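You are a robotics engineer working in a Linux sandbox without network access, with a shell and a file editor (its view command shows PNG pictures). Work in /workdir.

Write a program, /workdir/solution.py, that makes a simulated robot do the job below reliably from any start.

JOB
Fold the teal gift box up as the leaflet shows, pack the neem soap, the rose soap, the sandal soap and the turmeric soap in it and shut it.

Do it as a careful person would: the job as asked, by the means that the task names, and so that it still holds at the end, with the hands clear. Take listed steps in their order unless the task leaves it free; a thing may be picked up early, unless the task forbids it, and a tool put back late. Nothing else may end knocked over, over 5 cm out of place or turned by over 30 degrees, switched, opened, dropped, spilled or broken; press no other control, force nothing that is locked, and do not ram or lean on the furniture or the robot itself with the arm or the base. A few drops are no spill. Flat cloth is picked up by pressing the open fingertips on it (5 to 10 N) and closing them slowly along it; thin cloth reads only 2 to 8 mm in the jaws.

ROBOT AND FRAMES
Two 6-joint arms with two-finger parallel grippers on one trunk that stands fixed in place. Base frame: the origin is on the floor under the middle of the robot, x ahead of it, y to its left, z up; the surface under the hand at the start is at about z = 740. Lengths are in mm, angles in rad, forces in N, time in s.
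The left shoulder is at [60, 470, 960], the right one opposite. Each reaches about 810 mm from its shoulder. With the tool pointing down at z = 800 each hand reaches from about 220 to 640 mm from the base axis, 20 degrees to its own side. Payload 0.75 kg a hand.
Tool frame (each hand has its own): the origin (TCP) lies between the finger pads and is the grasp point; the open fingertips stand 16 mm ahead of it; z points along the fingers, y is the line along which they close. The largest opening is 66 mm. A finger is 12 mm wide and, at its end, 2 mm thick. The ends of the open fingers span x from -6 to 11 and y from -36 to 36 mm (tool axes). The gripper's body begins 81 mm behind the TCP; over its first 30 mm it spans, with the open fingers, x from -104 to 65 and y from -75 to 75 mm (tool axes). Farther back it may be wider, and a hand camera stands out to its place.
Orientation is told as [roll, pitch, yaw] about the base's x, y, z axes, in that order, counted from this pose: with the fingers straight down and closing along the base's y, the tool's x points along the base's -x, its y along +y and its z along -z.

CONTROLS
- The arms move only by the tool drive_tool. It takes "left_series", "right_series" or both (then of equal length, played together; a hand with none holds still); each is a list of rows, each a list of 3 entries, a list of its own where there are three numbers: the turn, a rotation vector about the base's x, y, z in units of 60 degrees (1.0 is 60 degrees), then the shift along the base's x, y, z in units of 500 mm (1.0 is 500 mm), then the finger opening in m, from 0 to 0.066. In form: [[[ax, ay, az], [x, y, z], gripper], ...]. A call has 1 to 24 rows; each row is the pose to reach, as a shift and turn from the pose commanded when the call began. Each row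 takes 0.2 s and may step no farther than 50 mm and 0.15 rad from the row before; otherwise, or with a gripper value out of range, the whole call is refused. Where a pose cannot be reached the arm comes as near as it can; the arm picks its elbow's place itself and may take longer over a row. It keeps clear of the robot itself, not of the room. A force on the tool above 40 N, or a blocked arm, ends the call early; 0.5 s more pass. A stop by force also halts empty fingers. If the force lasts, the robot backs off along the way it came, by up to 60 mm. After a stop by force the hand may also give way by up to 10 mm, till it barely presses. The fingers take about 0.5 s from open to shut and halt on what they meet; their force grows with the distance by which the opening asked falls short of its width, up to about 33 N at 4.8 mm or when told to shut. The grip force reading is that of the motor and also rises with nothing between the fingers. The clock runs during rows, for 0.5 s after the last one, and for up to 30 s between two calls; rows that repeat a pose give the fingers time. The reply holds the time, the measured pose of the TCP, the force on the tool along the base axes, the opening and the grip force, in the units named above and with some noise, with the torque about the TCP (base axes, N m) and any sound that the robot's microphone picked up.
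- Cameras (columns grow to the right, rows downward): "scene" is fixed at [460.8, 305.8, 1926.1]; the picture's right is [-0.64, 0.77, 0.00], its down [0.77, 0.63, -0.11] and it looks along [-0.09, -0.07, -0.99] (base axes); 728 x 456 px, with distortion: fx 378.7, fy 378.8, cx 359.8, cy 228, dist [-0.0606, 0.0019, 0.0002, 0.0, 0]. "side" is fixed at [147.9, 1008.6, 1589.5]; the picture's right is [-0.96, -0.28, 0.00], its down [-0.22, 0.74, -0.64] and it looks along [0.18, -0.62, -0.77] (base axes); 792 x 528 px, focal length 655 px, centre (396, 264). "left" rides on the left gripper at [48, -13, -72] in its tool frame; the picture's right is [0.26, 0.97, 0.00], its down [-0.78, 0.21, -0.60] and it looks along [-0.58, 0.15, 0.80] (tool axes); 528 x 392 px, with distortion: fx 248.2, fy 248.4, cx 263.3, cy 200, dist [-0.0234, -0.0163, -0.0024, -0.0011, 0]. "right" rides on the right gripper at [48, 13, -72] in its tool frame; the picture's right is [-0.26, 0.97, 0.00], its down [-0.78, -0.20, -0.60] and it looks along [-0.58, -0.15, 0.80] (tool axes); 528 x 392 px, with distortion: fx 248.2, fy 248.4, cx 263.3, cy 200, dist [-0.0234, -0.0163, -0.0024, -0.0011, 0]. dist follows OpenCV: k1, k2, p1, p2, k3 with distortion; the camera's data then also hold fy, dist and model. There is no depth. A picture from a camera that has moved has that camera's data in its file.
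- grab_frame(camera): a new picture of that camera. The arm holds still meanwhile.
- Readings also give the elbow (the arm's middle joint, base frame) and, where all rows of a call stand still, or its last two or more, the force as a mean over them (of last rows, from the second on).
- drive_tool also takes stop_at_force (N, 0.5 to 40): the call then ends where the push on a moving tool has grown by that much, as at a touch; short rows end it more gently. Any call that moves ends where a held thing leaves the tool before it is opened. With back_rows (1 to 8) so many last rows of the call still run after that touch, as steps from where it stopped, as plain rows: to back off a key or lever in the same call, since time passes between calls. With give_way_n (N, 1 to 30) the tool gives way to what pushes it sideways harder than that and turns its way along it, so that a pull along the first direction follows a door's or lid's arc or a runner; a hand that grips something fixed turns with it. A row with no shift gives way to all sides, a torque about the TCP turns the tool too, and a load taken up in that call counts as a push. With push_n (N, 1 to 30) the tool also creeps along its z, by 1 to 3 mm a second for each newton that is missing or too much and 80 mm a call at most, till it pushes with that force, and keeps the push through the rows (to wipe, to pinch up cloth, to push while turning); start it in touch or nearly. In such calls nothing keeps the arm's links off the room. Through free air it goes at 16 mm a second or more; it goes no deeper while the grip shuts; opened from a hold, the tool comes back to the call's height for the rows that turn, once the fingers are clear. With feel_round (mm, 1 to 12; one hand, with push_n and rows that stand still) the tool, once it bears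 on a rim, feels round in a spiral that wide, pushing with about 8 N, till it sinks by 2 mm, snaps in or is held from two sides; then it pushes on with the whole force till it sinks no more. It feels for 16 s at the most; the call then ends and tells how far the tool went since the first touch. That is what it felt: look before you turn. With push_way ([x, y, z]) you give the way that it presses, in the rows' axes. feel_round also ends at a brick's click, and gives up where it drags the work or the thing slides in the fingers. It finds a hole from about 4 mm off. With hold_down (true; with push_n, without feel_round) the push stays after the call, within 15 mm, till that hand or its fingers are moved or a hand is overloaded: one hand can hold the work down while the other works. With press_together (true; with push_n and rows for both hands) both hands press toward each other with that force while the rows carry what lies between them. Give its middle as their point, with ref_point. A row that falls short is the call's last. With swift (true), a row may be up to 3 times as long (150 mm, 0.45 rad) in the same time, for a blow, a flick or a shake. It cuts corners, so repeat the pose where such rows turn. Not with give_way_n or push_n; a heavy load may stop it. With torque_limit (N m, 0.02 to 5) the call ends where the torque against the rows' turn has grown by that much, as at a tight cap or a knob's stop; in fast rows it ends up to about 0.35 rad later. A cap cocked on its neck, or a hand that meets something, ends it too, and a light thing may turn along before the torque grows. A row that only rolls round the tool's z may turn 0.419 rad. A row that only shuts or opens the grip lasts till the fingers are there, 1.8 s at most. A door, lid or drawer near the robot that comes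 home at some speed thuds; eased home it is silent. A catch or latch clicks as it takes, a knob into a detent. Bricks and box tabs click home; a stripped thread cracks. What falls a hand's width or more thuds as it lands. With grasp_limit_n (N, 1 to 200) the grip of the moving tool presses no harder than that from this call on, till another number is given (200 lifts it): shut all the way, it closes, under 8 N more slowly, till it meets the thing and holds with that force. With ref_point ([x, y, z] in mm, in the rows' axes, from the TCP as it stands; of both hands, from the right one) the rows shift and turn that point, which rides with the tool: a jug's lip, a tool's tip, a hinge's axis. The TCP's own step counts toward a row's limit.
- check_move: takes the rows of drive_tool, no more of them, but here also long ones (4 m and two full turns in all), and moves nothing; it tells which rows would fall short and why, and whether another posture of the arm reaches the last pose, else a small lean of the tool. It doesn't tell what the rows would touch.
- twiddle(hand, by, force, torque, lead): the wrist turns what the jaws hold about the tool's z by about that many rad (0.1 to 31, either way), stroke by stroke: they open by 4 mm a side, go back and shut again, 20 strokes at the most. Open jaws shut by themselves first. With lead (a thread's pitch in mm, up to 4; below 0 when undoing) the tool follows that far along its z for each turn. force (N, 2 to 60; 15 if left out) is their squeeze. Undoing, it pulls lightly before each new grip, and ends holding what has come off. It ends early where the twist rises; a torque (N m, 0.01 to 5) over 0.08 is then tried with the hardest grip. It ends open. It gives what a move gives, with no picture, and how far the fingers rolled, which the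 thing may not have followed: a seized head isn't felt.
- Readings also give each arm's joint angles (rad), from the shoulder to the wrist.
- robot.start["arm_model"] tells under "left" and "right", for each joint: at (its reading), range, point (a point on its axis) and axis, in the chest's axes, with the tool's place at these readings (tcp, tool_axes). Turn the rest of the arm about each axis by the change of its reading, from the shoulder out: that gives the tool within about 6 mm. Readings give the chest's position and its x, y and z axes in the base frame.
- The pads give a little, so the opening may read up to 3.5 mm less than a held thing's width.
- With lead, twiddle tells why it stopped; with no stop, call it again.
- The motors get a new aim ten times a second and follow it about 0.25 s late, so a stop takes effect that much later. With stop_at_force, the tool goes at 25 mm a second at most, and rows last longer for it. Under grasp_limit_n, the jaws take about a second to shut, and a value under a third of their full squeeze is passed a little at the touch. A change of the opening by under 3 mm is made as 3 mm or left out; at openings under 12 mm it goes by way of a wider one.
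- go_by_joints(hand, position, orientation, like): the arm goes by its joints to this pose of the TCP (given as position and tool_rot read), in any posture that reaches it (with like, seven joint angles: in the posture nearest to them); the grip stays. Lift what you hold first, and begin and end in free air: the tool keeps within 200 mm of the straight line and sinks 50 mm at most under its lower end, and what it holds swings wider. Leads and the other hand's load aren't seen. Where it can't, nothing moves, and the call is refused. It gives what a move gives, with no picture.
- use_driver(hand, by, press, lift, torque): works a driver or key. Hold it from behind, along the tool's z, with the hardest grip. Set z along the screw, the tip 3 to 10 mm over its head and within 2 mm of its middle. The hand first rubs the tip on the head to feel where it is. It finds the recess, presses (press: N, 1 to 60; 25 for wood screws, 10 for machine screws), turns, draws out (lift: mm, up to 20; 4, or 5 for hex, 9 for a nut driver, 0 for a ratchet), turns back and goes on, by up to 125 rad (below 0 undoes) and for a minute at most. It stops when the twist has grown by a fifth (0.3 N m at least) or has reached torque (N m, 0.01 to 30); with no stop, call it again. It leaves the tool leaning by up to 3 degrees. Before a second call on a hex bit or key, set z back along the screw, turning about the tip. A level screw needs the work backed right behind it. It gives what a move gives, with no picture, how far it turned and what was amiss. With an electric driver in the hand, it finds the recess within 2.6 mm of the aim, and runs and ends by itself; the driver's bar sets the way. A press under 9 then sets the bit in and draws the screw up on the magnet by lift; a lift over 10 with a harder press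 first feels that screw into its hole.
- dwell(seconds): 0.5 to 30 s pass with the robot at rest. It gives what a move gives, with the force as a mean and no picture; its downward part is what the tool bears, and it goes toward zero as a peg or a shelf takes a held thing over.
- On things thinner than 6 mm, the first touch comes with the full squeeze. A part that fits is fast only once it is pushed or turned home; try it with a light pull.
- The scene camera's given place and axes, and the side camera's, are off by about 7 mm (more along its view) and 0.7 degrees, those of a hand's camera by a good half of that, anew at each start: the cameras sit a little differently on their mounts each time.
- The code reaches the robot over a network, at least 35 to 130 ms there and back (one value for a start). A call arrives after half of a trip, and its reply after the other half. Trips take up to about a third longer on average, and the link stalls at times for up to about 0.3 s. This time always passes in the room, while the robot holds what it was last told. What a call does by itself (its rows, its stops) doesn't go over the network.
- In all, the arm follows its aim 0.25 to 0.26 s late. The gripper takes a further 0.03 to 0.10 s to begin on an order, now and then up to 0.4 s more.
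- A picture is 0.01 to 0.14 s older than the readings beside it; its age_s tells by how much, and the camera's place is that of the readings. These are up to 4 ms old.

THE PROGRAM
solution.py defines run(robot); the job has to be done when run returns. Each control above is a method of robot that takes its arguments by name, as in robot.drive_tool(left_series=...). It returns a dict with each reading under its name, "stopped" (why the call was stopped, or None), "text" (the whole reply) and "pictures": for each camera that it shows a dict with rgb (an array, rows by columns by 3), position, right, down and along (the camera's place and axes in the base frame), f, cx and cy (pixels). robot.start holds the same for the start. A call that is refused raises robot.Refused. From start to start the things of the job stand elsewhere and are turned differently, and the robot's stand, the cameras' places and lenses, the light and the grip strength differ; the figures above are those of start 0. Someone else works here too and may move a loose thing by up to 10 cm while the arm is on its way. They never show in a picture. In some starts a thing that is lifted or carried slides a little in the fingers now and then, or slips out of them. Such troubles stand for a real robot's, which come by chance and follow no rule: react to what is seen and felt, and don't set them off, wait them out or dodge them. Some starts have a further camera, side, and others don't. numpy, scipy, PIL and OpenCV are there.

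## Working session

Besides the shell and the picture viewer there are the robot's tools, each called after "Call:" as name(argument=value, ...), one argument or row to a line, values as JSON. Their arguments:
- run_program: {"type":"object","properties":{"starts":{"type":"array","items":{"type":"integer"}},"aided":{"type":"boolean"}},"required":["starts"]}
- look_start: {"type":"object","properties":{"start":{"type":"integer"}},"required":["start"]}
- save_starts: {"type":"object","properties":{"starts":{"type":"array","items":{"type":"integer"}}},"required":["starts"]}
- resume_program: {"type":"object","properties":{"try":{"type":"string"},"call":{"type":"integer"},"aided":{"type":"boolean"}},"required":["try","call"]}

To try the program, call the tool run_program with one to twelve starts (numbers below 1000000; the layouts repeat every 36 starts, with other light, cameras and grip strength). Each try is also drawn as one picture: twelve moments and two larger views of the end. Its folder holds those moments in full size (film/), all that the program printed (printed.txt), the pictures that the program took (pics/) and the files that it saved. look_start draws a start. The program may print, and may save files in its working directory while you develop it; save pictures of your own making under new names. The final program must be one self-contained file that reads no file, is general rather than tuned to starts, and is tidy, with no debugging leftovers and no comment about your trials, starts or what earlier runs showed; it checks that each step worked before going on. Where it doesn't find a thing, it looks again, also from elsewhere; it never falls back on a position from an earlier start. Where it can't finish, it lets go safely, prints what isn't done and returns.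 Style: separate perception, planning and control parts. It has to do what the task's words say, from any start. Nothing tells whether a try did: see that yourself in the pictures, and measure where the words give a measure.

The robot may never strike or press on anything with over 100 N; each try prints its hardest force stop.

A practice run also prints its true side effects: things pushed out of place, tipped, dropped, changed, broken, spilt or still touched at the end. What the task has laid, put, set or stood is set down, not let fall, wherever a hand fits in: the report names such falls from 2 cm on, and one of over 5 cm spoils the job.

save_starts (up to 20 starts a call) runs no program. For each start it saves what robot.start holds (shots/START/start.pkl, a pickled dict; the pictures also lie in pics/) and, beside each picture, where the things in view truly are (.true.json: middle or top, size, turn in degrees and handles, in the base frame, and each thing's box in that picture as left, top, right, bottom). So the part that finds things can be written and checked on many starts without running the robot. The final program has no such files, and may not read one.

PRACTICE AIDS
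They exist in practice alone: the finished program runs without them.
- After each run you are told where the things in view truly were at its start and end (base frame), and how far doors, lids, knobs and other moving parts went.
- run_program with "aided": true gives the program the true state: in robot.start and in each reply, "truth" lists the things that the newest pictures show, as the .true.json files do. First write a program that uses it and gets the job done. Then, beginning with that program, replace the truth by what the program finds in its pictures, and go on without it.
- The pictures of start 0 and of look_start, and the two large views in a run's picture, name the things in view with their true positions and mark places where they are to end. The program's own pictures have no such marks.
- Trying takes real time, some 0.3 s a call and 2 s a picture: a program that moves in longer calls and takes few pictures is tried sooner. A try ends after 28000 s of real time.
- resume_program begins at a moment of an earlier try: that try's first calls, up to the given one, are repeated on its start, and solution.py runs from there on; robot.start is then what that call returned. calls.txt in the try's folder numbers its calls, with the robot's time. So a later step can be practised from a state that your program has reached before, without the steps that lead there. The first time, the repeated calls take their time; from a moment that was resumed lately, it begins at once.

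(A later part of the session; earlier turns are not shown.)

```bash
cd /workdir; cat src/e_control.py; cat dev/recs.py dev/rooms.py dev/replay.py dev/brief.py
```

```text
# ======================================================================================
# Arm control
# ======================================================================================

class Blocked(Exception):
    """A move cannot go on: the hand has met something, the place is out of reach, or the work has moved."""


class Link:
    """The robot, its arms and its latest readings."""

    def __init__(self, robot):
        self.robot, self.readings, self.clicks = robot, robot.start, 0
        self.arms = {side: Arm(self, side) for side in SHOULDER}

    def wait(self, seconds):
        self.readings = self.robot.dwell(seconds=seconds)

    def play(self, arm, steps, **options):
        """Sends an arm its steps of (joints, opening, push); goes on where only a grip has lost touch."""
        while steps:
            rows, states = arm.rows(steps)
            try:
                self.readings = self.robot.drive_tool(**options, **{arm.side + '_series': rows})
            except self.robot.Refused as why:
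                raise Blocked(why) from why
            self.clicks += self.readings['text'].count('click')
            why = self.readings['stopped'] or ('out of reach' if 'out of reach' in self.readings['text'] else None)
            if why:
                self.recover(arm)
                if 'left the tool' not in why:
                    raise Blocked(why)
                done = int(np.argmin([np.abs(q - arm.state.q).sum() for q, _, _ in steps[:len(states)]]))
            else:
                done, (arm.commanded, arm.state) = len(states), states[-1]
            steps = steps[done:]

    def recover(self, moved):
        """A stop ends the commands of both arms, so a hand that was holding the box down presses anew."""
        moved.state = moved.state._replace(gap=min(WIDEST, moved.width()))
        moved.relax(slack=bool(self.readings['stopped']))
        if self.readings['stopped']:
            other = self.arms[OTHER[moved.side]]
            push = other.state.push
            other.relax(slack=True)
            if push.any():
                other.follow([other.aim()._replace(push=push)])


class Arm:
    """One arm, commanded in true coordinates, ahead of its joints' play, sag and give."""
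    PLAY = vec(3, 16, 8, 2, 4.5, 3.5) / 1000        # rad
    SAG = vec(0, 3.2, 1.1, 8, 3, 0) / 1000          # rad per N m of its own weight
    STIFFNESS = vec(105, 245, 280, 30, 80, 12)      # N m per rad
    ROLL_END = JOINT_HIGH[5] - 0.05
    State = namedtuple('State', 'q heading gap push')

    def __init__(self, link, side):
        self.link, self.side, self.flaws = link, side, Flaws(side)
        self.state = self.State(self.joints(), np.zeros(6), min(WIDEST, self.width()), np.zeros(3))
        self.relax()

    def width(self):
        return self.link.readings[self.side + '_width']

    def joints(self):
        """Joint readings, worked back from the tool's pose, which is told more finely."""
        readings = self.link.readings
        fine = inverse(self.side, vec(*readings[self.side + '_position']), tool_axes(readings, self.side))
        coarse = np.delete(readings[self.side + '_joint angles'], 2) * JOINT_SIGNS[self.side]
        return fine if np.abs(fine - coarse).max() < 0.05 else coarse

    def measured(self):
        return Way(*self.flaws.forward(self.joints()), self.width())

    def aim(self):
        return Way(*self.flaws.forward(self.state.q), self.state.gap, self.state.push)

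    def lag(self):
        return np.linalg.norm(self.measured().p - self.aim().p)

    def joints_for(self, p, R, roll):
        """Joints for one pose or many, coming from a roll of the wrist; at the end of its travel the wrist stays behind."""
        q = self.flaws.inverse(p, R)
        q[..., 5] = np.clip(roll + (q[..., 5] - roll + np.pi) % (2 * np.pi) - np.pi, -self.ROLL_END, self.ROLL_END)
        return q

    def solve(self, way, roll=0.0):
        q = self.joints_for(way.p, way.R, roll)
        if joint_margin(q) < 0.01:
            raise Blocked('out of reach')
        return q

    def command(self, state):
        p, R, points, directions = chain(self.side, state.q)
        masses = ((0.8, points[1:3].mean(0), 2), (0.75, points[2:4].mean(0), 3), (1.0, points[3] + R[:, 2] * 85, 6))

        def torques(force, at):
            return (directions * np.cross((at - points) / 1000, force)).sum(1)

        weight = sum(torques(-9.81 * mass * UP, at) * (np.arange(6) < borne_by) for mass, at, borne_by in masses)
        return (state.q - self.SAG * weight + self.PLAY * state.heading
                + torques(state.push, p + R @ TIP) / self.STIFFNESS)

    def relax(self, slack=False):
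        """Take the present pose for the one that was aimed at; slack joints stand in the middle of their play."""
        self.state = self.state._replace(q=self.joints(), push=np.zeros(3))
        self.commanded = self.command(self.state._replace(heading=np.zeros(6)) if slack else self.state)

    def rows(self, steps):
        """The rows of one call, and the command and the state after each step that they take."""
        origin, start = forward(self.side, self.commanded)
        rows, states, state, last = [], [], self.state, self.commanded
        for q, gap, push in steps:
            state = self.State(q, np.clip(state.heading + (q - state.q) / 0.0015, -1, 1), gap, push)
            command = self.command(state)
            parts = ways_between(*(Way(*forward(self.side, joints), gap) for joints in (last, command)), 46, 0.14)
            if rows and len(rows) + len(parts) > 24:
                break
            rows += [[(turn_between(start, way.R) / (np.pi / 3)).tolist(), ((way.p - origin) / 500).tolist(),
                      float(np.clip(gap, 0, WIDEST)) / 1000] for way in parts]
            last = command
            states.append((command, state))
        return rows, states

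    def follow(self, ways, step=30.0, spin=0.11, jaw=100.0, **options):
        """Go straight from way to way, by at most so many mm, rad and mm of opening a row."""
        steps, q = [], self.state.q
        for a, b in zip([self.aim(), *ways], ways):
            for way in ways_between(a, b, step, spin, jaw):
                q = self.solve(way, q[5])
                steps.append((q, way.gap, way.push))
        self.link.play(self, steps, **options)

    def reach(self, way, tolerance=0.7, tries=2):
        """Go to a way through free air, and mend what is left of the error."""
        for _ in range(tries):
            self.relax()
            self.follow([way])
            if self.lag() < tolerance:
                break

    def travel(self, way, height):
        """Rise, and swing by the joints to above a way, with the fingertips so high over the table."""
        def going_up(w, q):
            """Joints on the way up from w, drawing in where the arm is too short."""
            yield q
            top = max(w.p[2], TABLE + height + TIP[2])
            inward = unit((SHOULDER[self.side] - w.p) * (1, 1, 0))
            for z in np.linspace(w.p[2], top, int((top - w.p[2]) / 35) + 2)[1:]:
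                joints = self.joints_for(vec(*w.p[:2], z) + np.arange(0, 200, 5)[:, None] * inward, w.R, q[5])
                if joint_margin(joints).max() > 0.02:
                    yield joints[np.argmax(joint_margin(joints) > 0.02)]

        self.relax()
        rise, fall = list(going_up(self.aim(), self.state.q)), list(going_up(way, self.solve(way)))
        count = int((np.abs(fall[-1] - rise[-1]) / vec(0.08, 0.08, 0.08, 0.13, 0.13, 0.13)).max()) + 1
        swing = [*np.linspace(rise[-1], fall[-1], count + 1)[1:], fall[-1]]
        self.link.play(self, [(q, self.state.gap, np.zeros(3)) for q in rise[1:]] + [(q, way.gap, np.zeros(3)) for q in swing])

    def get_to(self, way, height):
        """Travel with an empty hand; where that is broken off, draw back and try once more."""
        try:
            self.travel(way, height)
        except Blocked:
            self.draw_back(self.state.gap, 25)
            self.travel(way, height)

    def draw_back(self, gap, distance):
        """Lets go and retreats: along the fingers if the arm can, else upwards, else up and away from the trunk."""
        for direction in (-self.aim().R[:, 2], UP, unit(UP + X)):
            with suppress(Blocked):
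                self.relax()
                way = self.aim().opened(gap)
                return self.follow([way, way, way.shifted(direction * distance)], jaw=12)

    def pinch(self, force):
        self.follow([self.aim().opened(0)] * 3, jaw=8, grasp_limit_n=force)

    def slide_down(self, force):
        """Bears down on what is pinched, and eases the grip till the fingers slide."""
        self.relax()
        down = self.aim()._replace(gap=0, push=-force * UP)
        self.follow([down])
        self.follow([down] * 3, grasp_limit_n=8)
        self.relax()

    def let_go(self, gap=26.0, distance=APPROACH):
        way = self.aim().shifted(0).opened(gap)
        self.follow([way, way, way.backed(distance)], jaw=12)

    def press(self, way):
        """Come down on the way's point and bear on it with its push."""
        self.reach(way.shifted(UP * 4.5))
        self.follow([way.shifted(UP * 0.5), way], step=3)

    def press_flat(self, way):
        """Press on something that lies flat on the table, and learn from the touch how high the hand truly is."""
        self.press(way)
        for _ in range(4):
            error = self.measured().p[2] - way.p[2] - 0.5
            if error > 8:
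                raise Blocked('the hand has come down on something')
            self.flaws.shoulder[2] -= error
            if abs(error) < 0.9:
                return
            self.follow([way], step=3)

    def rock_off(self):
        """Eases a leaning fingertip towards upright where it stands, for it may have dug into the card."""
        way = self.aim()
        tip, axis = way.p + way.R @ TIP, np.cross(UP, way.R[:, 2])
        if np.linalg.norm(axis) > sin(30):
            self.follow([tips_at(tip + UP / 2, turn(unit(axis), angle) @ way.R, way.gap) for angle in (0, 8, 16, 24)])

    def lift(self, by=70.0):
        way = self.aim()
        self.follow([way.shifted(UP * 3), way.shifted(UP * by)])
exec(open('/workdir/dev/p0.py').read())
from PIL import Image
import functools,os
@functools.lru_cache(None)
def files(run):
    grabs=[int(l.split()[0]) for l in open(f'/workdir/runs/{run}/calls.txt') if 'grab_frame' in l]
    fs=sorted([f for f in glob.glob(f'/workdir/runs/{run}/pics/*.png') if '/000_' not in f],key=lambda f:int(os.path.basename(f).split('_')[0]))
    return dict(zip(grabs[::-1],fs[::-1])) if len(fs)<len(grabs) and not os.environ.get('FRONT') else dict(zip(grabs,fs))
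def load_pic(run,n,cam,mounts):
    f=files(run)[n]; assert cam in f,(f,cam,n); d=json.load(open(f[:-4]+'.json')); d['rgb']=np.array(Image.open(f).convert('RGB'))
    p=Picture(cam,d,mounts.get(cam)); p.n=n; p.file=f; return p
def records(run): return pickle.load(open(f'/workdir/runs/{run}/records.pkl','rb'))
exec(open('/workdir/dev/p0.py').read())
from PIL import Image
import os
def load(f):
    d=json.load(open(f[:-4]+'.json')); d['rgb']=np.array(Image.open(f).convert('RGB')); return Picture('scene',d)
def room_file(run):
    fs=sorted(glob.glob(run+'/pics/*.png'),key=lambda f:int(os.path.basename(f).split('_')[0])); fs=[f for f in fs if '/000_' not in f]
    k=[i for i in range(3,len(fs)) if 'scene' in fs[i] and all('right' in g for g in fs[i-3:i])]
    return fs[k[0]] if k else None
def tile(v,room,name):
    im=np.dstack([from_above(v,v.picture.rgb[...,c]) for c in(2,1,0)]).astype(np.uint8)
    w=from_above(v,v.picture.is_white)>0.5; im[w]=im[w]*0.5+(127,0,0)
    cs,_=cv2.findContours(np.uint8(room.from_stand==0),cv2.RETR_LIST,cv2.CHAIN_APPROX_NONE); cv2.drawContours(im,cs,-1,(0,0,255),1)
    i,j=cells(vec(room.near,room.right,0)); im[i]=(0,255,255); im[:,j]=(0,255,255)
    im=np.ascontiguousarray(im[::-1,::-1]); im=cv2.resize(im,(390,int(390*im.shape[0]/im.shape[1]))); cv2.putText(im,name,(3,14),0,0.5,(0,255,0),2); return im
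def sheet(T,cols,out='/tmp/m.png'):
    T=T+[np.zeros_like(T[0])]*(-len(T)%cols); cv2.imwrite(out,np.vstack([np.hstack(T[i:i+cols]) for i in range(0,len(T),cols)]))
if __name__=='__main__':
    T=[]
    for run in sorted(sum([glob.glob(f'/workdir/runs/{a}*') for a in sys.argv[1:]],[])):
        v=View(load(room_file(run)),np.zeros(6)); r=Room(v); g=GRID[r.from_stand==0]
        print(run[-13:],r.near,r.right,'stand x',g[:,0].min(),'y',g[:,1].min(),g[:,1].max()) if len(g) else print(run,'none'); T.append(tile(v,r,run[-4:]))
    sheet(T,4)
# replays the perception of a final-build try up to the ears, from its pictures
exec(open('/workdir/dev/recs.py').read())
class Fake: pass
def replay(run,verbose=True):
    F=files(run); calls=[l.split() for l in open(f'/workdir/runs/{run}/calls.txt') if l.split()[0].isdigit()]
    cam=lambda n:os.path.basename(F[n]).split('_')[1][:-4]
    st=pickle.load(open('/workdir/shots/%s/start.pkl'%run.split('start')[1],'rb')); r=Fake(); r.start=st; eyes=Eyes(r)
    ns=sorted(F); groups=[]; i=0
    while i<len(ns):
        if cam(ns[i])=='scene' and i+2<len(ns) and ns[i+2]==ns[i]+2 and cam(ns[i+1])=='left': groups.append(('look',ns[i:i+3])); i+=3
        else: groups.append((cam(ns[i]),[ns[i]])); i+=1
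    P=lambda ns:[load_pic(run,n,cam(n),eyes.mounts) for n in ns]
    extra=[]; cal=0; last=0; side='left side'; least=85; out=[]
    for kind,g in groups:
        if kind in('left','right'): extra+=g; continue
        if kind=='scene': continue
        pics=P(extra+g); dwell=any(c[3]=='dwell' for c in calls if last<int(c[0])<g[0]); last=g[0]; before=eyes.unknowns(); guess=[]
        if cal==0 or extra:
            ok=eyes.calibrate(pics[-3:],search=cal==0) and eyes.calibrate(pics); cal+=1
        else:
            guess=[{n:eyes.box.angles[n] for n in[side]+[e for e in CREASES if PANELS[e].parent==side]}] if dwell else [{}]
            ok=eyes.locate(pics,guess)
            if dwell and eyes.box.angles[side]>=least: side='right side'; least=85
            elif dwell and eyes.box.angles[side]>0.85*least: least-=4
        extra=[]; out.append((g,before,guess,eyes.unknowns()))
        if verbose: print(g[0],ok,'stroke' if dwell else '',eyes.box.pose,{''.join(w[0] for w in n.split()):round(a) for n,a in eyes.box.angles.items() if abs(a)>3})
    return eyes,out
if __name__=='__main__':
    eyes,out=replay(sys.argv[1]); pickle.dump((eyes.mounts,out),open('/tmp/replay.pkl','wb'))
import sys,re
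# one line per step of each run's log: what was done and what went amiss
for run in sys.argv[1:]:
    L=open(f'/workdir/runs/{run}/log.txt').read().split('\n'); o=''; last=None
    for l in L:
        w=l.split()
        if not w: continue
        if w[0]=='==': o+=' |'
        elif w[0] in('prise','bend'): last=w[0][0]
        elif w[0] in('slide','carry','slide_tray','push_box','turn_ears','roll_front','raise_wall','lock_front','close_lid','tuck_again','press_lid','carry_soap','raise_lid','stand_lid_up'): o+=' '+{'slide':'s','carry':'c','slide_tray':'T','push_box':'P','turn_ears':'E','roll_front':'ROLL','raise_wall':'up','lock_front':'LOCK','close_lid':'LID','tuck_again':'TUCK','press_lid':'PRESS','carry_soap':'S','raise_lid':'RAISE','stand_lid_up':'STAND'}[w[0]]
        elif w[0]=='!!': o+=' click' if 'click' in l else f' !{w[1]}'+('(thud)' if 'thud' in l else '(reach)' if 'reach' in l else '')
        elif w[0]=='blocked' and 'stopped' not in l: o+=' ['+' '.join(w[3:8])+']'
        elif 'MOVED' in l: o+=' MOVED'
        elif 'UNSOUND' in l: o+=' UNSOUND'+w[0]
        elif len(w)>2 and w[2]=='look':
            if last:
                k=[x for x in w if re.match(r'(ls|rs|wt|rw|lw|f)=',x)]; k=[x for x in k if not x.startswith('wt')] or k
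                o+=f' {last}'+(re.sub(r'.*=','',k[-1]) if k else '?')
            last=None; t=w[1]
        elif w[0] in('UNFINISHED','Traceback'): o+=' '+l[:90]
    print(run,t,o)
```

```bash
cd /workdir; cat src/d_plan.py
```

```text
# ======================================================================================
# Planning: the hands' ways in the frame of the box, and where box and tray should lie
# ======================================================================================

class Lever:
    """Folds a panel that lies on the table with one hand: one finger (the heel) presses the card
    behind the crease, and the hand tips over it while the other (the toe) pushes the panel."""
    PRESS, TILT = 16.0, 45.0

    def __init__(self, name, along, flip):
        panel = PANELS[name]
        self.outward, self.flip = panel.outward, flip
        self.axis = np.cross(panel.outward, UP)
        setback = 6.5 if name == 'inner wall' else 0.0   # it bends at the far side of the wall's top
        self.hinge = panel.hinge * (1, 1, 0) + self.axis * along - panel.outward * setback
        self.depth = depth(name) + setback
        self.close, self.squeeze, self.pull = (9.0, 7, 1.5) if setback else (12.0, 9, 4.0)

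    def way(self, behind, tilt, gap, height=None, press=PRESS):
        """The heel so far behind the crease: pressing, or at a height over the card."""
        R = turn(self.axis, tilt) @ axes(-UP, self.flip * self.outward)
        heel = self.hinge - self.outward * (behind + TIP_THICKNESS) + UP * (CARD + (-0.5 if height is None else height))
        return tips_at(heel, R, gap, -self.flip * (gap / 2 + TIP_THICKNESS), -UP * press * (height is None))

    def keys(self):
        return [self.way(self.close, tilt, gap) for tilt, gap in ((0, WIDEST), (25, 60), (47, 50))] + [self.way(38, self.TILT, 10)]

    def gap(self, behind, tilt, angle):
        """The opening at which the toe has the panel at an angle."""
        e, ahead = behind + TIP_THICKNESS, angle - tilt
        on_edge = (e * cos(tilt) + self.depth * cos(ahead) + CARD / 2 * sin(ahead) - TIP_THICKNESS
                   - 0.098 * (self.depth * sin(ahead) - e * sin(tilt)))
        if ahead <= 70:
            return on_edge
        return max(on_edge, (e * sin(angle) + CARD / 2 * (1 - cos(angle))) / sin(ahead) - TIP_THICKNESS)

    def carried_to(self, behind, tilt, start, share=1.0):
        """The panel's angle where its edge stays on one spot of the toe."""
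        height = self.depth * sin(start) + share * (behind + TIP_THICKNESS) * sin(tilt)
        return tilt + np.degrees(np.arcsin(min(height / self.depth, sin(75))))

    def prising(self, behind, first_tilt, width, pull):
        """Lifts the edge of a flat panel, which is squeezed between the fingers at this width.
        The arm pulls towards the heel, so that the squeeze goes to the toe rather than into the table."""
        actual = width - self.depth + 1
        ways = [self.way(behind, tilt, width + self.gap(actual, tilt, self.carried_to(actual, tilt, 0)) - self.gap(actual, 0, 0))
                for tilt in np.r_[first_tilt + vec(0.7, 1.7, 3), np.linspace(5, 47, 15)]]
        return [way._replace(gap=width - 7, push=way.push - pull * self.outward) for way in ways]

    def bending(self, behind, start, goal):
        """Takes a panel whose edge is off the table as far towards the goal as one stroke can.
        The hand tips; then, where the toe has got behind the panel, the jaws shut, in two parts."""
        goal = min(goal, 88 + self.TILT + np.degrees(np.arcsin(behind * cos(self.TILT) / self.depth)))
        parts = [[(tilt, min(self.carried_to(behind, tilt, start - 2, 0.85), goal))
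                  for tilt in np.linspace(0, self.TILT, 10)]]
        reached = parts[0][-1][1]
        if self.TILT + 40 < reached < goal:
            shutting = [(self.TILT, angle) for angle in np.linspace(reached, goal, 9)[1:]]
            parts += [shutting[:2], shutting[2:]]
        return [[self.way(behind, tilt, self.gap(behind, tilt, angle), press=press) for tilt, angle in part]
                for part, press in zip(parts, (self.PRESS, 13, 10))]


def grip_on(name, angles, u, v, approach, flip, gap=0.0):
    """The way that pinches a panel at (u, v), the fingers pointing along approach, as in the flat blank."""
    R, t = panel_frames(angles)[name]
    return tips_at(R @ vec(u, v, CARD / 2) + t, R @ axes(approach, flip * UP), gap)


APPROACH = 40.0


def with_approach(ways):
    return [ways[0].backed(APPROACH), *ways]


def sign(name):
    return 1 if name.startswith('left') else -1


def stood_up(angle):
    """The angle that a leaning side takes between fingers that are kept as upright as its lean allows."""
    return min(88, angle + 12)


def ear_ways(name, angles, flip, stops, upright=False):
    """Turns an ear, and on the way stands its side upright."""
    s, panel = sign(name), PANELS[name]
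    u = panel.hinge[0] + panel.outward[0] * 37
    sides = np.linspace(88 if upright else stood_up(angles[panel.parent]), 88, len(stops))
    return [grip_on(name, {**angles, name: stop, panel.parent: side}, u, s * 126, -s * Y, flip) for stop, side in zip(stops, sides)]


def holding_way(u, v, lean, flip, force):
    """Shut fingers press the card down, the hand leaning so far towards the lid."""
    return tips_at(vec(u, v, CARD - 0.5), axes(vec(-sin(lean), 0, -cos(lean)), flip * X), 0, push=-force * UP, lowest=True)


def wall_raising_ways(angles, flip):
    """Lifts the front wall by the inner wall, which stands on it, and eases it half way back."""
    start, top = angles['front wall'], 52.0

    def way(wall, hand):
        bent = {**angles, 'front wall': wall, 'inner wall': angles['inner wall'] + hand - (wall - start)}
        return grip_on('inner wall', bent, -144.7, 0, X, flip)

    hand = min(0.6 * (top - start), 115 - start - angles['wall top'] - angles['inner wall'])
    return ([way(start + (top - start) * t, hand * t) for t in np.linspace(0, 1, 9)],
            [way(wall, hand) for wall in np.linspace(top, 0.58 * top, 5)[1:]])


class Roller:
    """Open jaws astride the front wall: the outer finger stands it up, the inner one tucks the inner wall in."""
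    TILT = 38.0

    def __init__(self, flip):
        self.flip = flip

    def way(self, inward, height, tilt, gap):
        """The outer fingertip so far inward of the front wall's crease, and so high."""
        R = axes(vec(sin(tilt), 0, -cos(tilt)), -self.flip * X)
        return tips_at(PANELS['front wall'].hinge + vec(inward, 0, height), R, gap, self.flip * gap / 2)

    def behind_wall(self, wall):
        return self.way(-49 * cos(wall) - max(7, 52 * cos(wall + 55)) - 10, max(4, 40 * sin(wall) - 10), 12, WIDEST)

    def standing(self, wall):
        arc = [self.way(-40 * cos(a) - 1.4, 40 * sin(a) - 1.4 * cos(a), 25, WIDEST) for a in np.linspace(wall + 8, 90, 8)]
        return ([self.way(6 - 56 * cos(wall), max(4, 40 * sin(wall) - 10), 12, WIDEST)] + arc
                + [self.way(1, 40, 25, WIDEST), self.way(1, 40, self.TILT, WIDEST)])

    def astride(self, inward, height, tilt):
        """The inner fingertip at a place, and the outer finger on the upright front wall."""
        gap = (inward + 1) / cos(tilt) if tilt > 0 else (inward + 1) * cos(tilt) - (48.7 - height) * sin(tilt)
        return self.way(inward - gap * cos(tilt), height - gap * sin(tilt), tilt, gap)

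    def tucking(self):
        """The inner fingertip goes round the inner wall's crease."""
        ways = []
        for angle in (-35, -15, 0, 15, 30, 45, 58, 68):
            inward, height = 7.5 + 39 * cos(angle), 48.5 - 39 * sin(angle)
            ways.append(self.astride(inward, height, max(-10, np.degrees(np.arctan2(height - 40, inward)))))
        return ways

    def keys(self):
        return [self.behind_wall(18), self.way(1, 40, self.TILT, WIDEST), self.way(1, 14, 0, 8)]


def seating_way(flip):
    """The fingertips on top of the front wall."""
    return tips_at(vec(-60, 0, 52.5), axes(-UP, flip * Y), 20, push=-22 * UP)


# Where the soaps go (u, v), and how far off their middle they are held so that the fingers miss the ears.
SOAP_PLACES = [(-16, 41, 0), (-16, -41, 0), (34, 41, -15), (34, -41, 15)]
SOAP_GRIP_DEPTH = 12.0


def soap_way(point, yaw, flip, gap):
    """Fingers down across a soap whose underside's middle is at the point, its length along yaw."""
    return tips_at(point + UP * (SOAP[2] - SOAP_GRIP_DEPTH), axes(-UP, flip * turn(UP, yaw) @ Y), gap)


def picking_way(soap, along, gap):
    """The right hand's grip on a soap, so far off its middle along the tool's x."""
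    ways = [soap_way(vec(*soap[:2], TABLE + TRAY_FLOOR), soap[2], flip, gap) for flip in FLIPS]
    way = min(ways, key=lambda way: abs(inverse('right', way.p, way.R)[5]))
    return way.shifted(way.R[:, 0] * along)


def is_packed(soap, box_pose):
    """Whether a soap lies in the box and leaves room for the wings and the flap."""
    return outside(place(soap, rectangle(*SOAP[:2])), np.r_[place(box_pose, 6 * X)[:2], box_pose[2]], vec(118, 186)).max() < 0


def is_in_its_place(soap, box_pose, spot):
    """Whether a soap leaves room for the others."""
    middle = place(box_pose, vec(*spot[:2], 0))
    return outside(place(soap, rectangle(*SOAP[:2])), np.r_[middle[:2], box_pose[2]], vec(64, 96)).max() < 0


def lid_raising_ways(angles, flip):
    """Lifts lid and back wall by the flap, keeping them taut so that only the back wall's crease gives, and eases them back."""
    flap = angles['flap']
    start, top, rest = vec(angles['back wall'], angles['lid'], flap), vec(68, 6, flap - 16), vec(36, 1, flap - 4)
    ways = [grip_on('flap', {**angles, 'back wall': wall, 'lid': lid, 'flap': flap}, 254, 0, -X, flip)
            for wall, lid, flap in np.r_[np.linspace(start, top, 11), np.linspace(top, rest, 5)[1:]]]
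    stretch = np.interp(range(15), (0, 3, 10, 14), (0, 4, 4, 0))
    ways = [way.shifted(unit(way.p - PANELS['back wall'].hinge) * by) for way, by in zip(ways, stretch)]
    return ways[:11], ways[11:]


def base_holding_way():
    """Shut fingers hold the empty box down by its base, leaning away from the lid."""
    return tips_at(vec(8, 0, CARD - 0.5), axes(vec(sin(25), 0, -cos(25)), -Y), 0, push=-12 * UP, lowest=True)


def front_holding_way():
    """Shut fingers press on top of the front wall, leaning away from the lid."""
    return tips_at(vec(-63, 0, 51), axes(unit(X - UP), -Y), 0, push=-10 * UP, lowest=True)


def outer_face(name, wall, lid, angle, u, v):
    """A point on the outside of the lid, a wing or the flap, and the normal there."""
    R, t = panel_frames({**dict.fromkeys(CREASES, 0.0), name: angle, 'back wall': wall, 'lid': lid})[name]
    return R @ vec(u, v, 0) + t, -R[:, 2]


def corner_lead(R, normal):
    """How far a fingertip's corner stands out towards a face, in the normal's direction."""
    return normal * TIP_WIDTH / 2 * abs(R[:, 0] @ normal)


def lid_pushing_way(wall, lid, wing=0.0, inward=40.0):
    """One finger pushes the lid (its side on the edge, later its tip on the face), the other tucks the left wing in."""
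    inner, normal = outer_face('lid', wall, lid, 0, 196, 60)
    outer, wing_normal = outer_face('left wing', wall, lid, wing, 196, 125)
    across, back = unit(outer - inner), vec(-sin(15), 0, -cos(15))
    R = axes(back - across * (back @ across), -across)
    inner, outer = inner + corner_lead(R, normal), outer + corner_lead(R, wing_normal)
    under_edge = X * 41.5 * sin(max(0, 96 - wall - lid))
    return tips_at((inner + outer) / 2 + under_edge - Y * inward, R, (outer - inner) @ across)


FLAP_PUSH = -60.0   # where along the flap it is pushed


def flap_pushing_way(lid, flap, far, force):
    """The jaws astride the flap's crease: one finger on the lid, the other so far out on the flap."""
    crease = PANELS['flap'].hinge[0]
    on_lid = outer_face('lid', 90, lid, 0, crease - max(far, 22), FLAP_PUSH)[0]
    on_flap = outer_face('flap', 90, lid, flap, crease + far, FLAP_PUSH)[0]
    on_lid[2] = max(on_lid[2], on_flap[2] + 0.09 * (on_lid - on_flap)[0])   # leaning the other way would overstretch the arm
    across = unit(on_lid - on_flap)
    return tips_at((on_lid + on_flap) / 2, axes(np.cross(Y, across), across), np.linalg.norm(on_lid - on_flap), push=force * X)


def lid_lowering_ways(wall, lid):
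    """In parts: comes behind the lid, brings it just beyond upright, pushes the left wing in while that is
    still above the side, and takes the wings down. The lid's own crease gives a little as the back wall rises."""
    beyond = max(110 - lid / 8, wall + lid + 2)
    bent = lid + min(20, 0.35 * (beyond - wall - lid))
    keys = [(wall, lid, 0, np.interp(wall + lid, (66, 96), (55, 0))), (beyond - bent, bent, 0, 0), (beyond - bent, bent, 106, 0),
            (90, np.clip(lid + 12, 41, 61), 106, 0), (90, 61, 106, 0)]
    ways = [lid_pushing_way(*stop) for stop in through(keys, 7)]
    return [[ways[0].shifted(X * 38)], ways[:8], ways[8:15], ways[15:22], ways[22:]]


def wing_leaving_ways():
    return [lid_pushing_way(90, 61, wing, 0) for wing in np.linspace(90, 0, 7)]


def backing_ways():
    """From the lid to behind the back wall, where open fingers keep it upright and the box from sliding."""
    R = axes(vec(-sin(48), 0, -cos(48)), -Y)
    behind = tips_at(PANELS['back wall'].hinge + vec(CARD / 2, FLAP_PUSH, 35) + corner_lead(R, X), R, 50)
    return [lid_pushing_way(90, 61, 0, 0).shifted(vec(80, 0, 20)), behind.shifted(vec(45, 0, 40)), behind.shifted(X * 16), behind]


def front_leaving_ways():
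    """From the top of the front wall out from under the flap."""
    clear = front_holding_way().shifted(UP * 3)
    return [clear, clear.backed(80)]


def flap_reaching_ways(on_flap):
    """To the flap's crease from the front."""
    return [on_flap.shifted(vec(-50, 0, 35)), on_flap.shifted(UP * 20), on_flap]


def flap_tucking_ways(lid, flap):
    """Bends the flap well in and takes it down behind the inner wall; then leaves it there and presses the lid home."""
    lid, flap = np.clip(lid, 63, 72), np.clip(flap + 5, 20, 50)
    keys = [(lid, flap, 30, 0), (0.6 * lid + 21, 118, 30, 3.5), (73, 118, 29, 3.5), (80, 100, 17, 2),
            (81, 40, 22, 0), (92, 10, 22, 0)]
    ways = [flap_pushing_way(*stop) for stop in through(keys, 5)]
    return ways[:16], ways[16:]


def lid_pressing_way(flip):
    """One finger on top of the front wall and the other on the lid, which it presses flush with that."""
    return tips_at(vec(-49, 0, 52), axes(-UP, flip * X), 26, push=-8 * UP)


def box_pushing_way(flip):
    """Open fingers against the front wall."""
    R = axes(vec(sin(35), 0, -cos(35)), flip * Y)
    return tips_at(vec(-68, 0, 28) - corner_lead(R, X), R, WIDEST)


def viewing_way(x, y, height, heading, lean):
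    """The open hand at a place over the table, its camera looking along the heading."""
    ahead = turn(UP, heading) @ X
    return Way(vec(x, y, TABLE + height), axes(ahead * sin(lean) - UP * cos(lean), np.cross(UP, ahead)), WIDEST)


def watching_way(x, y, height, target):
    """The open hand at a place, its camera seeing the target through the gap between the fingers."""
    dx, dy = target[:2] - (x, y)
    slant = np.degrees(np.arctan2(np.hypot(dx, dy) + 48, height + 72))
    return viewing_way(x, y, height, np.degrees(np.arctan2(dy, dx)), np.clip(slant - 58, -22, 20))


def calibrating_ways(side):
    """Views of the blank in the middle of the table, from postures that tell the joints' errors apart."""
    s = sign(side)
    return [viewing_way(x, s * y, 150, s * heading, lean) for x, y, heading, lean in (
        (420, 160, -135, 25), (240, 160, -135, -25), (280, 80, -30, 25), (280, -40, 30, -25),
        (460, 60, 30, 25), (480, 120, 120, -25))]


# Where the hands wait (x, y, height). The right arm stays low and stretched, for a drying rack hangs over it.
PARKING = {'left': (270, 400, 340), 'right': (470, -360, 260)}
LOOKOUTS = ((440, 220, 240), (330, 130, 220), (460, 100, 220))   # for the left hand; mirrored for the right


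Option = namedtuple('Option', 'side ways choice farthest', defaults=[900.0])   # one manner of doing a step
FLIPS = (1, -1)   # the two ways round of a pair of fingers


def lever_options(name, side):
    reach = {'side': 35, 'wall': 15, 'wing': 12, 'flap': 40}[name[-4:]]
    levers = [Lever(name, along, flip) for along in (-reach, 0, reach) for flip in FLIPS]
    return [Option(side, lever.keys(), lever, 500) for lever in levers]


def ear_options(name, angles, side):
    stops = np.linspace(angles[name], 152, 6)
    return [Option(side, with_approach(ear_ways(name, angles, flip, stops)), flip) for flip in FLIPS]


def holding_options(side, u, lean, force):
    places = (0,) if 0 < u < 60 else (-30, 0, 30)
    return [Option(side, [holding_way(u, v, lean, flip, force), holding_way(u, v, min(lean, 25), flip, 0).shifted(UP * 70)], None)
            for flip in FLIPS for v in places]


def front_steps(angles):
    """The options for holding the box down, rolling the front wall, pressing it home and, before all that, raising it."""
    return [holding_options('left', 48, 45, 16),
            [Option('right', Roller(flip).keys(), Roller(flip)) for flip in FLIPS],
            [Option('right', [seating_way(flip)], None) for flip in FLIPS],
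            [Option('right', with_approach(wall_raising_ways(angles, flip)[0][::4]), flip) for flip in FLIPS]]


def back_steps(angles):
    """The options for holding the box down, pushing the back wall upright and, before that, raising it off the table."""
    return [[Option('right', [base_holding_way(), base_holding_way().shifted(UP * 70)], None)],
            [Option('left', sum(lid_lowering_ways(30, 1)[:2], [])[::2], None)],
            [Option('left', with_approach(lid_raising_ways(angles, flip)[0][::5]), flip) for flip in FLIPS]]


def soap_steps():
    return [[Option('right', [soap_way(vec(u, v + off, CARD), 90, flip, 44)], flip) for flip in FLIPS]
            for u, v, off in SOAP_PLACES]


def lid_steps():
    """The options for the right hand and the left one in shutting the lid."""
    tucking = sum(flap_tucking_ways(61, 35), [])[::5]
    return [[Option('right', [*front_leaving_ways(), *flap_reaching_ways(tucking[0]), *tucking], None)],
            [Option('left', sum(lid_lowering_ways(46, 2), [])[::3] + wing_leaving_ways()[::3] + backing_ways(), None)]]


def room_from_lid(way, angles):
    """How far a hand that comes down to a way stays from the edges of the lid, its wings and the flap."""
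    edges = (footprint(angles, ('lid', 'flap', 'left wing', 'right wing')) - way.p) @ way.R
    blocks = HAND_BLOCKS + [block((-27, 27), (-40, 40), (-72, 16))]
    return min(np.maximum(corners.min(0) - (0, 0, 999) - edges, edges - corners.max(0)).max(1).min() for corners in blocks)


class Planner:
    """Judges steps by the joint travel and the room that they leave to spare, and finds places for them."""
    AMPLE = 0.18

    def __init__(self, room):
        self.room = room

    def comfort(self, option, poses):
        poses = np.atleast_2d(poses)
        worst, roll = np.full(len(poses), 1.0), None
        for way in option.ways:
            p, R = place(poses, way.p), turn(UP, poses[:, 2]) @ way.R
            q = inverse(option.side, p, R)
            hand = p[:, None] + hand_points(max(way.gap, 30)) @ np.swapaxes(R, 1, 2)
            off_platform = np.maximum(hand[..., 0] - PLATFORM_FRONT, hand[..., 2] - PLATFORM_TOP)
            spare = [np.minimum(off_platform, self.room.off_stand(hand)).min(1) + 3,
                     option.farthest - np.linalg.norm((p - SHOULDER[option.side])[:, :2], axis=1)]
            if way.push.any():
                spare.append(self.room.on_table(p) - way.gap / 2)
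            bent = np.nan_to_num(np.minimum(q[:, 2] - UPPER_ARM_BEND, q[:, 4]) - 0.22)   # elbow and wrist are not to be straight
            worst = np.minimum.reduce([worst, joint_margin(q), bent, np.min(spare, 0) / 120])
            if roll is not None:   # the wrist cannot pass the end of its roll
                worst[np.abs(q[:, 5] - roll) > np.pi] = -1
            roll = q[:, 5]
        return worst

    def easiest(self, options, poses):
        return max(options, key=lambda option: self.comfort(option, poses).min())

    def choose(self, options, pose, enough):
        """The easiest of the options with the box where it is, or None."""
        option = self.easiest(options, pose)
        return option if self.comfort(option, pose)[0] >= enough else None

    def clearance(self, poses, angles, trays):
        """Of the box at these poses, from trays, leaflet, the robot's platform and the table's edges."""
        poses, edges = np.atleast_2d(poses), footprint(angles)
        points = place(poses, edges)
        high = points[:, edges[:, 2] > PLATFORM_UNDERSIDE - TABLE - 8, 0]
        spare = [self.room.off_stand(points).min(1) - 10, self.room.on_table(poses) - 50,
                 high.min(1, initial=999) - PLATFORM_FRONT]
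        return np.min(spare + [outside(points, tray, TRAY).min(1) for tray in trays], 0)

    def box_place(self, steps, angles, trays, usual, turnable=True):
        """A pose near the usual one at which each step has an easy option, and nothing is in the way."""
        yaws = usual[2] + (np.arange(-40, 41, 5) if turnable else np.zeros(1))
        poses = block(np.arange(270, 461, 10), np.arange(-110, 331, 10), yaws)
        clear = self.clearance(poses, angles, trays)
        keep = clear >= min(12, clear.max())
        poses, clear = poses[keep], clear[keep]
        ease = np.min([np.max([self.comfort(option, poses) for option in options], 0) for options in steps], 0)
        away = np.linalg.norm((poses - usual) * (1, 1, 3), axis=1)
        return poses[np.argmax(1500 * np.minimum(ease, self.AMPLE) + 3 * np.minimum(clear, 25) - away)]

    def carrying(self, box, goal, trays):
        """A grip on a standing wall, and the poses through which it takes the box towards the goal."""
        angles, grips = box.angles, []
        for flip in (1, -1):
            for wall in ('left side', 'right side'):
                if angles[wall] > 55:
                    held = {**angles, wall: stood_up(angles[wall])}
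                    grips += [grip_on(wall, held, u, sign(wall) * 127.5, -sign(wall) * Y, flip) for u in (-32, 0, 32)]
        room = np.minimum([room_from_lid(grip, angles) for grip in grips], 20)
        grips = [grip for grip, spare in zip(grips, room) if spare > room.max() - 5]
        t = np.linspace(0, 1, 13)
        early, late = np.minimum(2 * t, 1), np.maximum(2 * t - 1, 0)
        paths = [box.pose + (goal - box.pose) * np.c_[shift, shift, spin]
                 for shift, spin in ((t, t), (early, t), (t, late), (t, early), (late, t))]
        path = max(paths, key=lambda poses: min(8, self.clearance(poses[1:], angles, trays).min()))
        options = [Option(side, [grip, grip.backed(APPROACH)], None) for side in SHOULDER for grip in grips]
        ease = np.array([np.minimum.accumulate(self.comfort(option, path)) for option in options])
        for option, row in zip(options, ease):   # the wrist cannot pass the end of its roll on the way
            ways = [option.ways[0].placed(pose) for pose in path]
            roll = inverse(option.side, np.array([w.p for w in ways]), np.array([w.R for w in ways]))[:, 5]
            row[1:][np.cumsum(np.abs(np.diff(roll)) > 2) > 0] = -1
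        count = int((ease.max(0) >= np.clip(ease[:, 1].max(), 0.015, 0.05)).sum())
        if count < 2:
            raise Blocked('no hand can move the box')
        return options[int(np.argmax(ease[:, count - 1]))], path[:count]

    def tray_place(self, tray, boxes, room, farthest):
        """A place near the tray's, within the right arm's reach, that leaves room for boxes (pose, angles)."""
        poses = block(np.arange(310, 721, 10), np.arange(-480, 0, 10), [tray[2]])
        poses = poses[(self.room.on_table(poses) >= 70) & (np.linalg.norm(poses[:, :2] - SHOULDER['right'][:2], axis=1) < farthest)]
        clear = outside(np.concatenate([place(pose, footprint(angles)) for pose, angles in boxes]), poses, TRAY).min(1)
        return poses[np.argmax(20 * np.minimum(clear, room) - np.linalg.norm(poses - tray, axis=1))]


def free_spot(tray, soaps):
    """The offset from the tray's middle, as small as may be, at which a finger has room between the soaps."""
    offsets = block(np.arange(-60, 61, 3), np.arange(-60, 61, 3), [0])
    room = np.min([outside(offsets + tray, soap, SOAP) for soap in soaps] + [np.full(len(offsets), 25)], 0)
    return offsets[np.argmax(np.minimum(room, 14) * 8 + room - 0.3 * np.linalg.norm(offsets, axis=1))]


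def tray_way(pose, yaw_of_hand):
    """Shut fingers press on the middle of the tray, leaning outwards as far as the reach demands."""
    outward = (vec(*pose[:2], 0) - SHOULDER['right']) * (1, 1, 0)
    lean = np.interp(np.linalg.norm(outward), (540, 690), (0, 36))
    R = axes(unit(outward) * sin(lean) - UP * cos(lean), turn(UP, yaw_of_hand) @ Y)
    return tips_at(vec(*pose[:2], TABLE + TRAY_FLOOR - 0.5), R, 0, push=-8 * UP, lowest=True)
```

```bash
cd /workdir; cat dev/p0.py src/mock.py src/x_look.py src/x_ear3.py src/ed.py; ls runs | sed 's/_start.*//' | uniq | tr '\n' ' '; du -sh runs; df -h /workdir | tail -1
```

```text
import sys,time,pickle,json,glob; sys.path.insert(0,'/workdir'); sys.path.insert(0,'/workdir/dev')
exec(''.join(open('/workdir/src/'+f).read() for f in('a_geometry.py','b_box.py','c_sight.py','c_things.py','c_track.py')))
np.set_printoptions(linewidth=220,suppress=True,precision=1)
def mount_of(start,h):
    c=Picture(h,start['pictures'][h]); R=Rotation.from_euler('xyz',start[h+'_tool_rot']).as_matrix()@FINGERS_DOWN
    return R.T@(c.p-start[h+'_position']),R.T@c.R
def draw(pics,x,reach=2,zoom=1):
    out=[]
    for v in views_of(pics,x):
        im=cv2.resize(v.picture.rgb[...,::-1].astype(np.uint8),None,fx=zoom,fy=zoom,interpolation=cv2.INTER_CUBIC); sh=Shape(x)
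        for P in sh.polygons: cv2.polylines(im,[np.int32(((v.pixels(along_outline(P,10))+.5)*zoom-.5)*8)],True,(0,255,255),1,cv2.LINE_AA,3)
        for t in sh.match(v,reach).target: cv2.circle(im,tuple(np.int32((t+.5)*zoom)),1,(0,0,255),-1)
        out.append(im)
    return out
import os,sys,pickle,json,glob,runpy,numpy as np
sys.path.insert(0,'/workdir/dev')
import kin as K
from scipy.spatial.transform import Rotation as Rot
class Mock:
    class Refused(Exception): pass
    def __init__(s,n):
        s.start=pickle.load(open(f'/workdir/shots/{n}/start.pkl','rb')); s.th={}
        for f in glob.glob(f'/workdir/shots/{n}/pics/*.true.json'):
            for t in json.load(open(f))['things']: s.th[t['name']]=t
        s.r=dict(s.start); s.r['text']=''; s.t=0; s.calls=0; s.q={h:K.joints(s.r,h) for h in K.SH}; s.first=True; s.gap=99
    def put(s,h,q):
        s.q[h]=q; p,R=K.fk(h,q); s.r[h+'_position']=p; s.r[h+'_tool_rot']=Rot.from_matrix(R@K.R0).as_euler('xyz'); s.r[h+'_joint angles']=np.insert(q*K.SG[h],2,0)
    def hull(s,h):
        grid=lambda xs,ys,zs:np.array([[x,y,z] for x in np.linspace(*xs) for y in np.linspace(*ys) for z in np.linspace(*zs)])
        if not hasattr(s,'H'): s.H=np.r_[grid((-37,25,4),(-75,75,9),(-72,-103,3)),grid((40,62,2),(-28,28,4),(-73,-93,2)),grid((-114,-40,5),(-22,22,3),(-96,-145,4)),grid((-35,35,4),(-40,40,4),(-103,-230,7)),grid((-15,15,2),(-40,40,3),(16,-60,4))]
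        p,R=K.fk(h,s.q[h]); return p+s.H@R.T
    def drive_tool(s,**kw):
        from scipy.spatial import cKDTree
        for h in K.SH:
            ser=kw.get(h+'_series')
            if not ser: continue
            assert len(ser)<=24
            p0,R0=K.fk(h,s.q[h]); lp,lR=p0,R0; o='left' if h=='right' else 'right'; T=cKDTree(s.hull(o)); worst=[99,99]
            for a,d,g in ser:
                p=p0+np.array(d)*500; R=Rot.from_rotvec(np.array(a)*np.pi/3).as_matrix()@R0
                assert np.linalg.norm(p-lp)<50 and Rot.from_matrix(R@lR.T).magnitude()<0.15 and 0<=g<=0.066,(p-lp,Rot.from_matrix(R@lR.T).magnitude(),g)
                q=K.ik(h,p,R,s.q[h])
                if K.margin(q)<0: print('MOCK out of reach',h,p,q); continue
                s.put(h,q); lp,lR=p,R; s.r[h+'_width']=max(g*1000,55) if kw.get('grasp_limit_n')==11 else max(g*1000,39) if getattr(s,'doing',0)=='carry_soap' else max(g*1000,2); P=s.hull(h)
                worst=np.minimum(worst,[T.query(P,distance_upper_bound=60)[0].min(),np.maximum(P[:,0]-183,P[:,2]-830).min()])
                if h=='right':
                    pts=s.G['chain'](h,q)[2]; A=np.linspace(pts[2],pts[3],8); A=A[A[:,1]<s.edge-20]; s.head=max(s.head,A[:,2].max(initial=0))
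                s.bent=min(s.bent,(round(q[2]-.196,2),getattr(s,'doing','')))
            if worst[0]<18 or worst[1]<4: print('MOCK close',getattr(s,'doing',0),h,np.round(p),np.round(worst))
            n=len(ser)
        s.t+=0.5+0.2*n; s.calls+=1; s.r['time']=s.t; return dict(s.r)
    def dwell(s,seconds): assert 0.5<=seconds<=30; s.t+=seconds; return dict(s.r)
    def grab_frame(s,camera): return {'pictures':s.r['pictures'],'truth':[],'text':''}
def dry(n,verbose):
    m=Mock(n); G={}; exec(open('/workdir/solution.py').read(),G); Eyes,Job=G['Eyes'],G['Job']; place,vec=G['place'],G['vec']; th=m.th; J=[]; said=[]; m.G=G; m.head=0; m.bent=(9,''); m.edge=G['Room'](G['View'](G['Picture']('scene',m.start['pictures']['scene']),np.zeros(6))).right
    b=th['teal gift box']; so=[v['centre'] for k,v in th.items() if k.endswith(' soap')]; t=th.get('guest soap tray',{'centre':np.mean(so,0),'yaw':45})
    S=dict(tray=np.array([*t['centre'][:2],t['yaw']%180],float),first=True,packed={}); scene=G['Picture']('scene',m.start['pictures']['scene'])
    Eyes.shoot=lambda s,*c:[scene]*len(c)
    def cal(s,p,search=False):
        if S['first']: s.box.pose=vec(*b['centre'][:2],b['yaw']+90.); S['first']=False
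        return True
    def loc(s,p,g):
        s.box.angles.update({k:min(v,88) if 'side' in k else v for k,v in g[0].items()}); return True
    Eyes.calibrate,Eyes.locate,Eyes.box_is_in_place=cal,loc,lambda s,p:True
    G['find_tray']=lambda v:(S['tray'].copy(),1)
    G['find_soap']=lambda v,name,fl:(S['packed'].get(name,np.r_[place(S['tray'],vec(*[(42,52),(-42,52),(42,-52),(-42,-52)][list(G['SOAP_HUES']).index(name)],0))[:2],S['tray'][2]+90]),np.ones(1))
    def wrap(name,then):
        f=getattr(Job,name)
        def w(s,*a):
            m.doing=name
            try: f(s,*a)
            except G['Blocked'] as e: print('MOCK blocked',name,e,s.box.pose); raise
            then(s,*a)
        setattr(Job,name,w)
    def tray(s,stops): S['tray']=stops[-1]; said.append('T%d,%d'%tuple(stops[-1][:2]))
    def soap(s,name,soap,down,off): S['packed'][name]=np.r_[place(s.box.pose,down.p-vec(0,off,0)+down.R@G['TIP'])[:2],s.box.pose[2]+90]
    def click(s,*a): s.link.clicks+=2
    wrap('slide_tray',tray); wrap('carry_soap',soap); wrap('lock_front',click)
    for k in('slide','carry','push_box'): wrap(k,lambda s,g,k=k:said.append(k[0]+'%d,%d,%d'%tuple(s.box.pose)))
    def creased(s,arm,lever,angle,goal=None,pull=None):
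        goal=goal if pull is None else None
        name=[n for n in G['CREASES'] if np.allclose(G['Lever'](n,0,1).outward,lever.outward) and abs(G['Lever'](n,0,1).depth-lever.depth)<.01 and abs((G['Lever'](n,0,1).hinge-lever.hinge)@lever.outward)<.1][0]
        s.box.angles['wall top' if name=='inner wall' else name]=22 if goal is None else 40 if angle<30 else 0.56*goal; said.append('P' if goal is None else 'B')
    wrap('prise',creased); wrap('bend',creased)
    for k in('turn_ears','roll_front','raise_lid','stand_lid_up','close_lid'): wrap(k,lambda s,*a,k=k:said.append(k[0].upper()))
    G['Arm'].press_flat=G['Arm'].press
    G['print']=lambda *a:said.append(' '.join(a)[:60] if 'Not' in a[0] else 'ok')
    G['run'](m); print(n,m.calls,round(m.t),'head',round(m.head),*m.bent,*said)
if __name__=='__main__':
    os.chdir('/tmp')
    for n in sys.argv[1:]: dry(int(n),0)
def run(robot):
    case = 1041
    st = pickle.load(open(f'/workdir/shots/{case}/start.pkl', 'rb')); mounts = Eyes(type('R', (), dict(start=st))).mounts
    robot.start['pictures'] = st['pictures']; job = begin(robot); job.eyes.mounts = mounts; job.box.pose = vec(364, -39, 29); job.watching = dict.fromkeys(SHOULDER, job.box.middle())
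    out = []
    for x, y, height in LOOKOUTS + ((260, 150, 200), (400, 20, 200)):
        pics = job.pictures_from({side: [watching_way(x, sign(side) * y, height, place(job.box.pose, vec(0, 0, 0)))] for side in SHOULDER})
        th = {}
        for p in pics: th.update(p.truth)
        out.append(([(p.n, p.camera) for p in pics], th)); log(x, y, height, true_box(th, job.eyes.unknowns()))
    pickle.dump(out, open('lookouts.pkl', 'wb'))
def run(robot):
    steps(begin(robot), 0, 3)
def sub(f,a,b,n=1):
    f='/workdir/src/'+f; s=open(f).read(); assert s.count(a)>=1,(f,a); assert n==0 or s.count(a)==1,('many',f,a); open(f,'w').write(s.replace(a,b))
003 004 005 006 007 008 009 010 011 012 013 014 015 016 017 018 019 020 021 022 023 024 025 026 027 028 029 030 031 032 033 034 035 036 037 038 039 040 041 042 043 044 045 046 047 048 049 050 051 052 053 054 055 056 057 058 059 060 061 062 063 064 065 066 067 068 069 070 071 072 073 074 075 076 077 078 079 080 081 082 083 084 085 086 087 088 089 090 091 092 093 094 095 096 097 098 099 100 101 102 103 104 105 106 107 108 109 110 111 113 11G	runs
/dev/vda        252G   13G   69G  16% /
```

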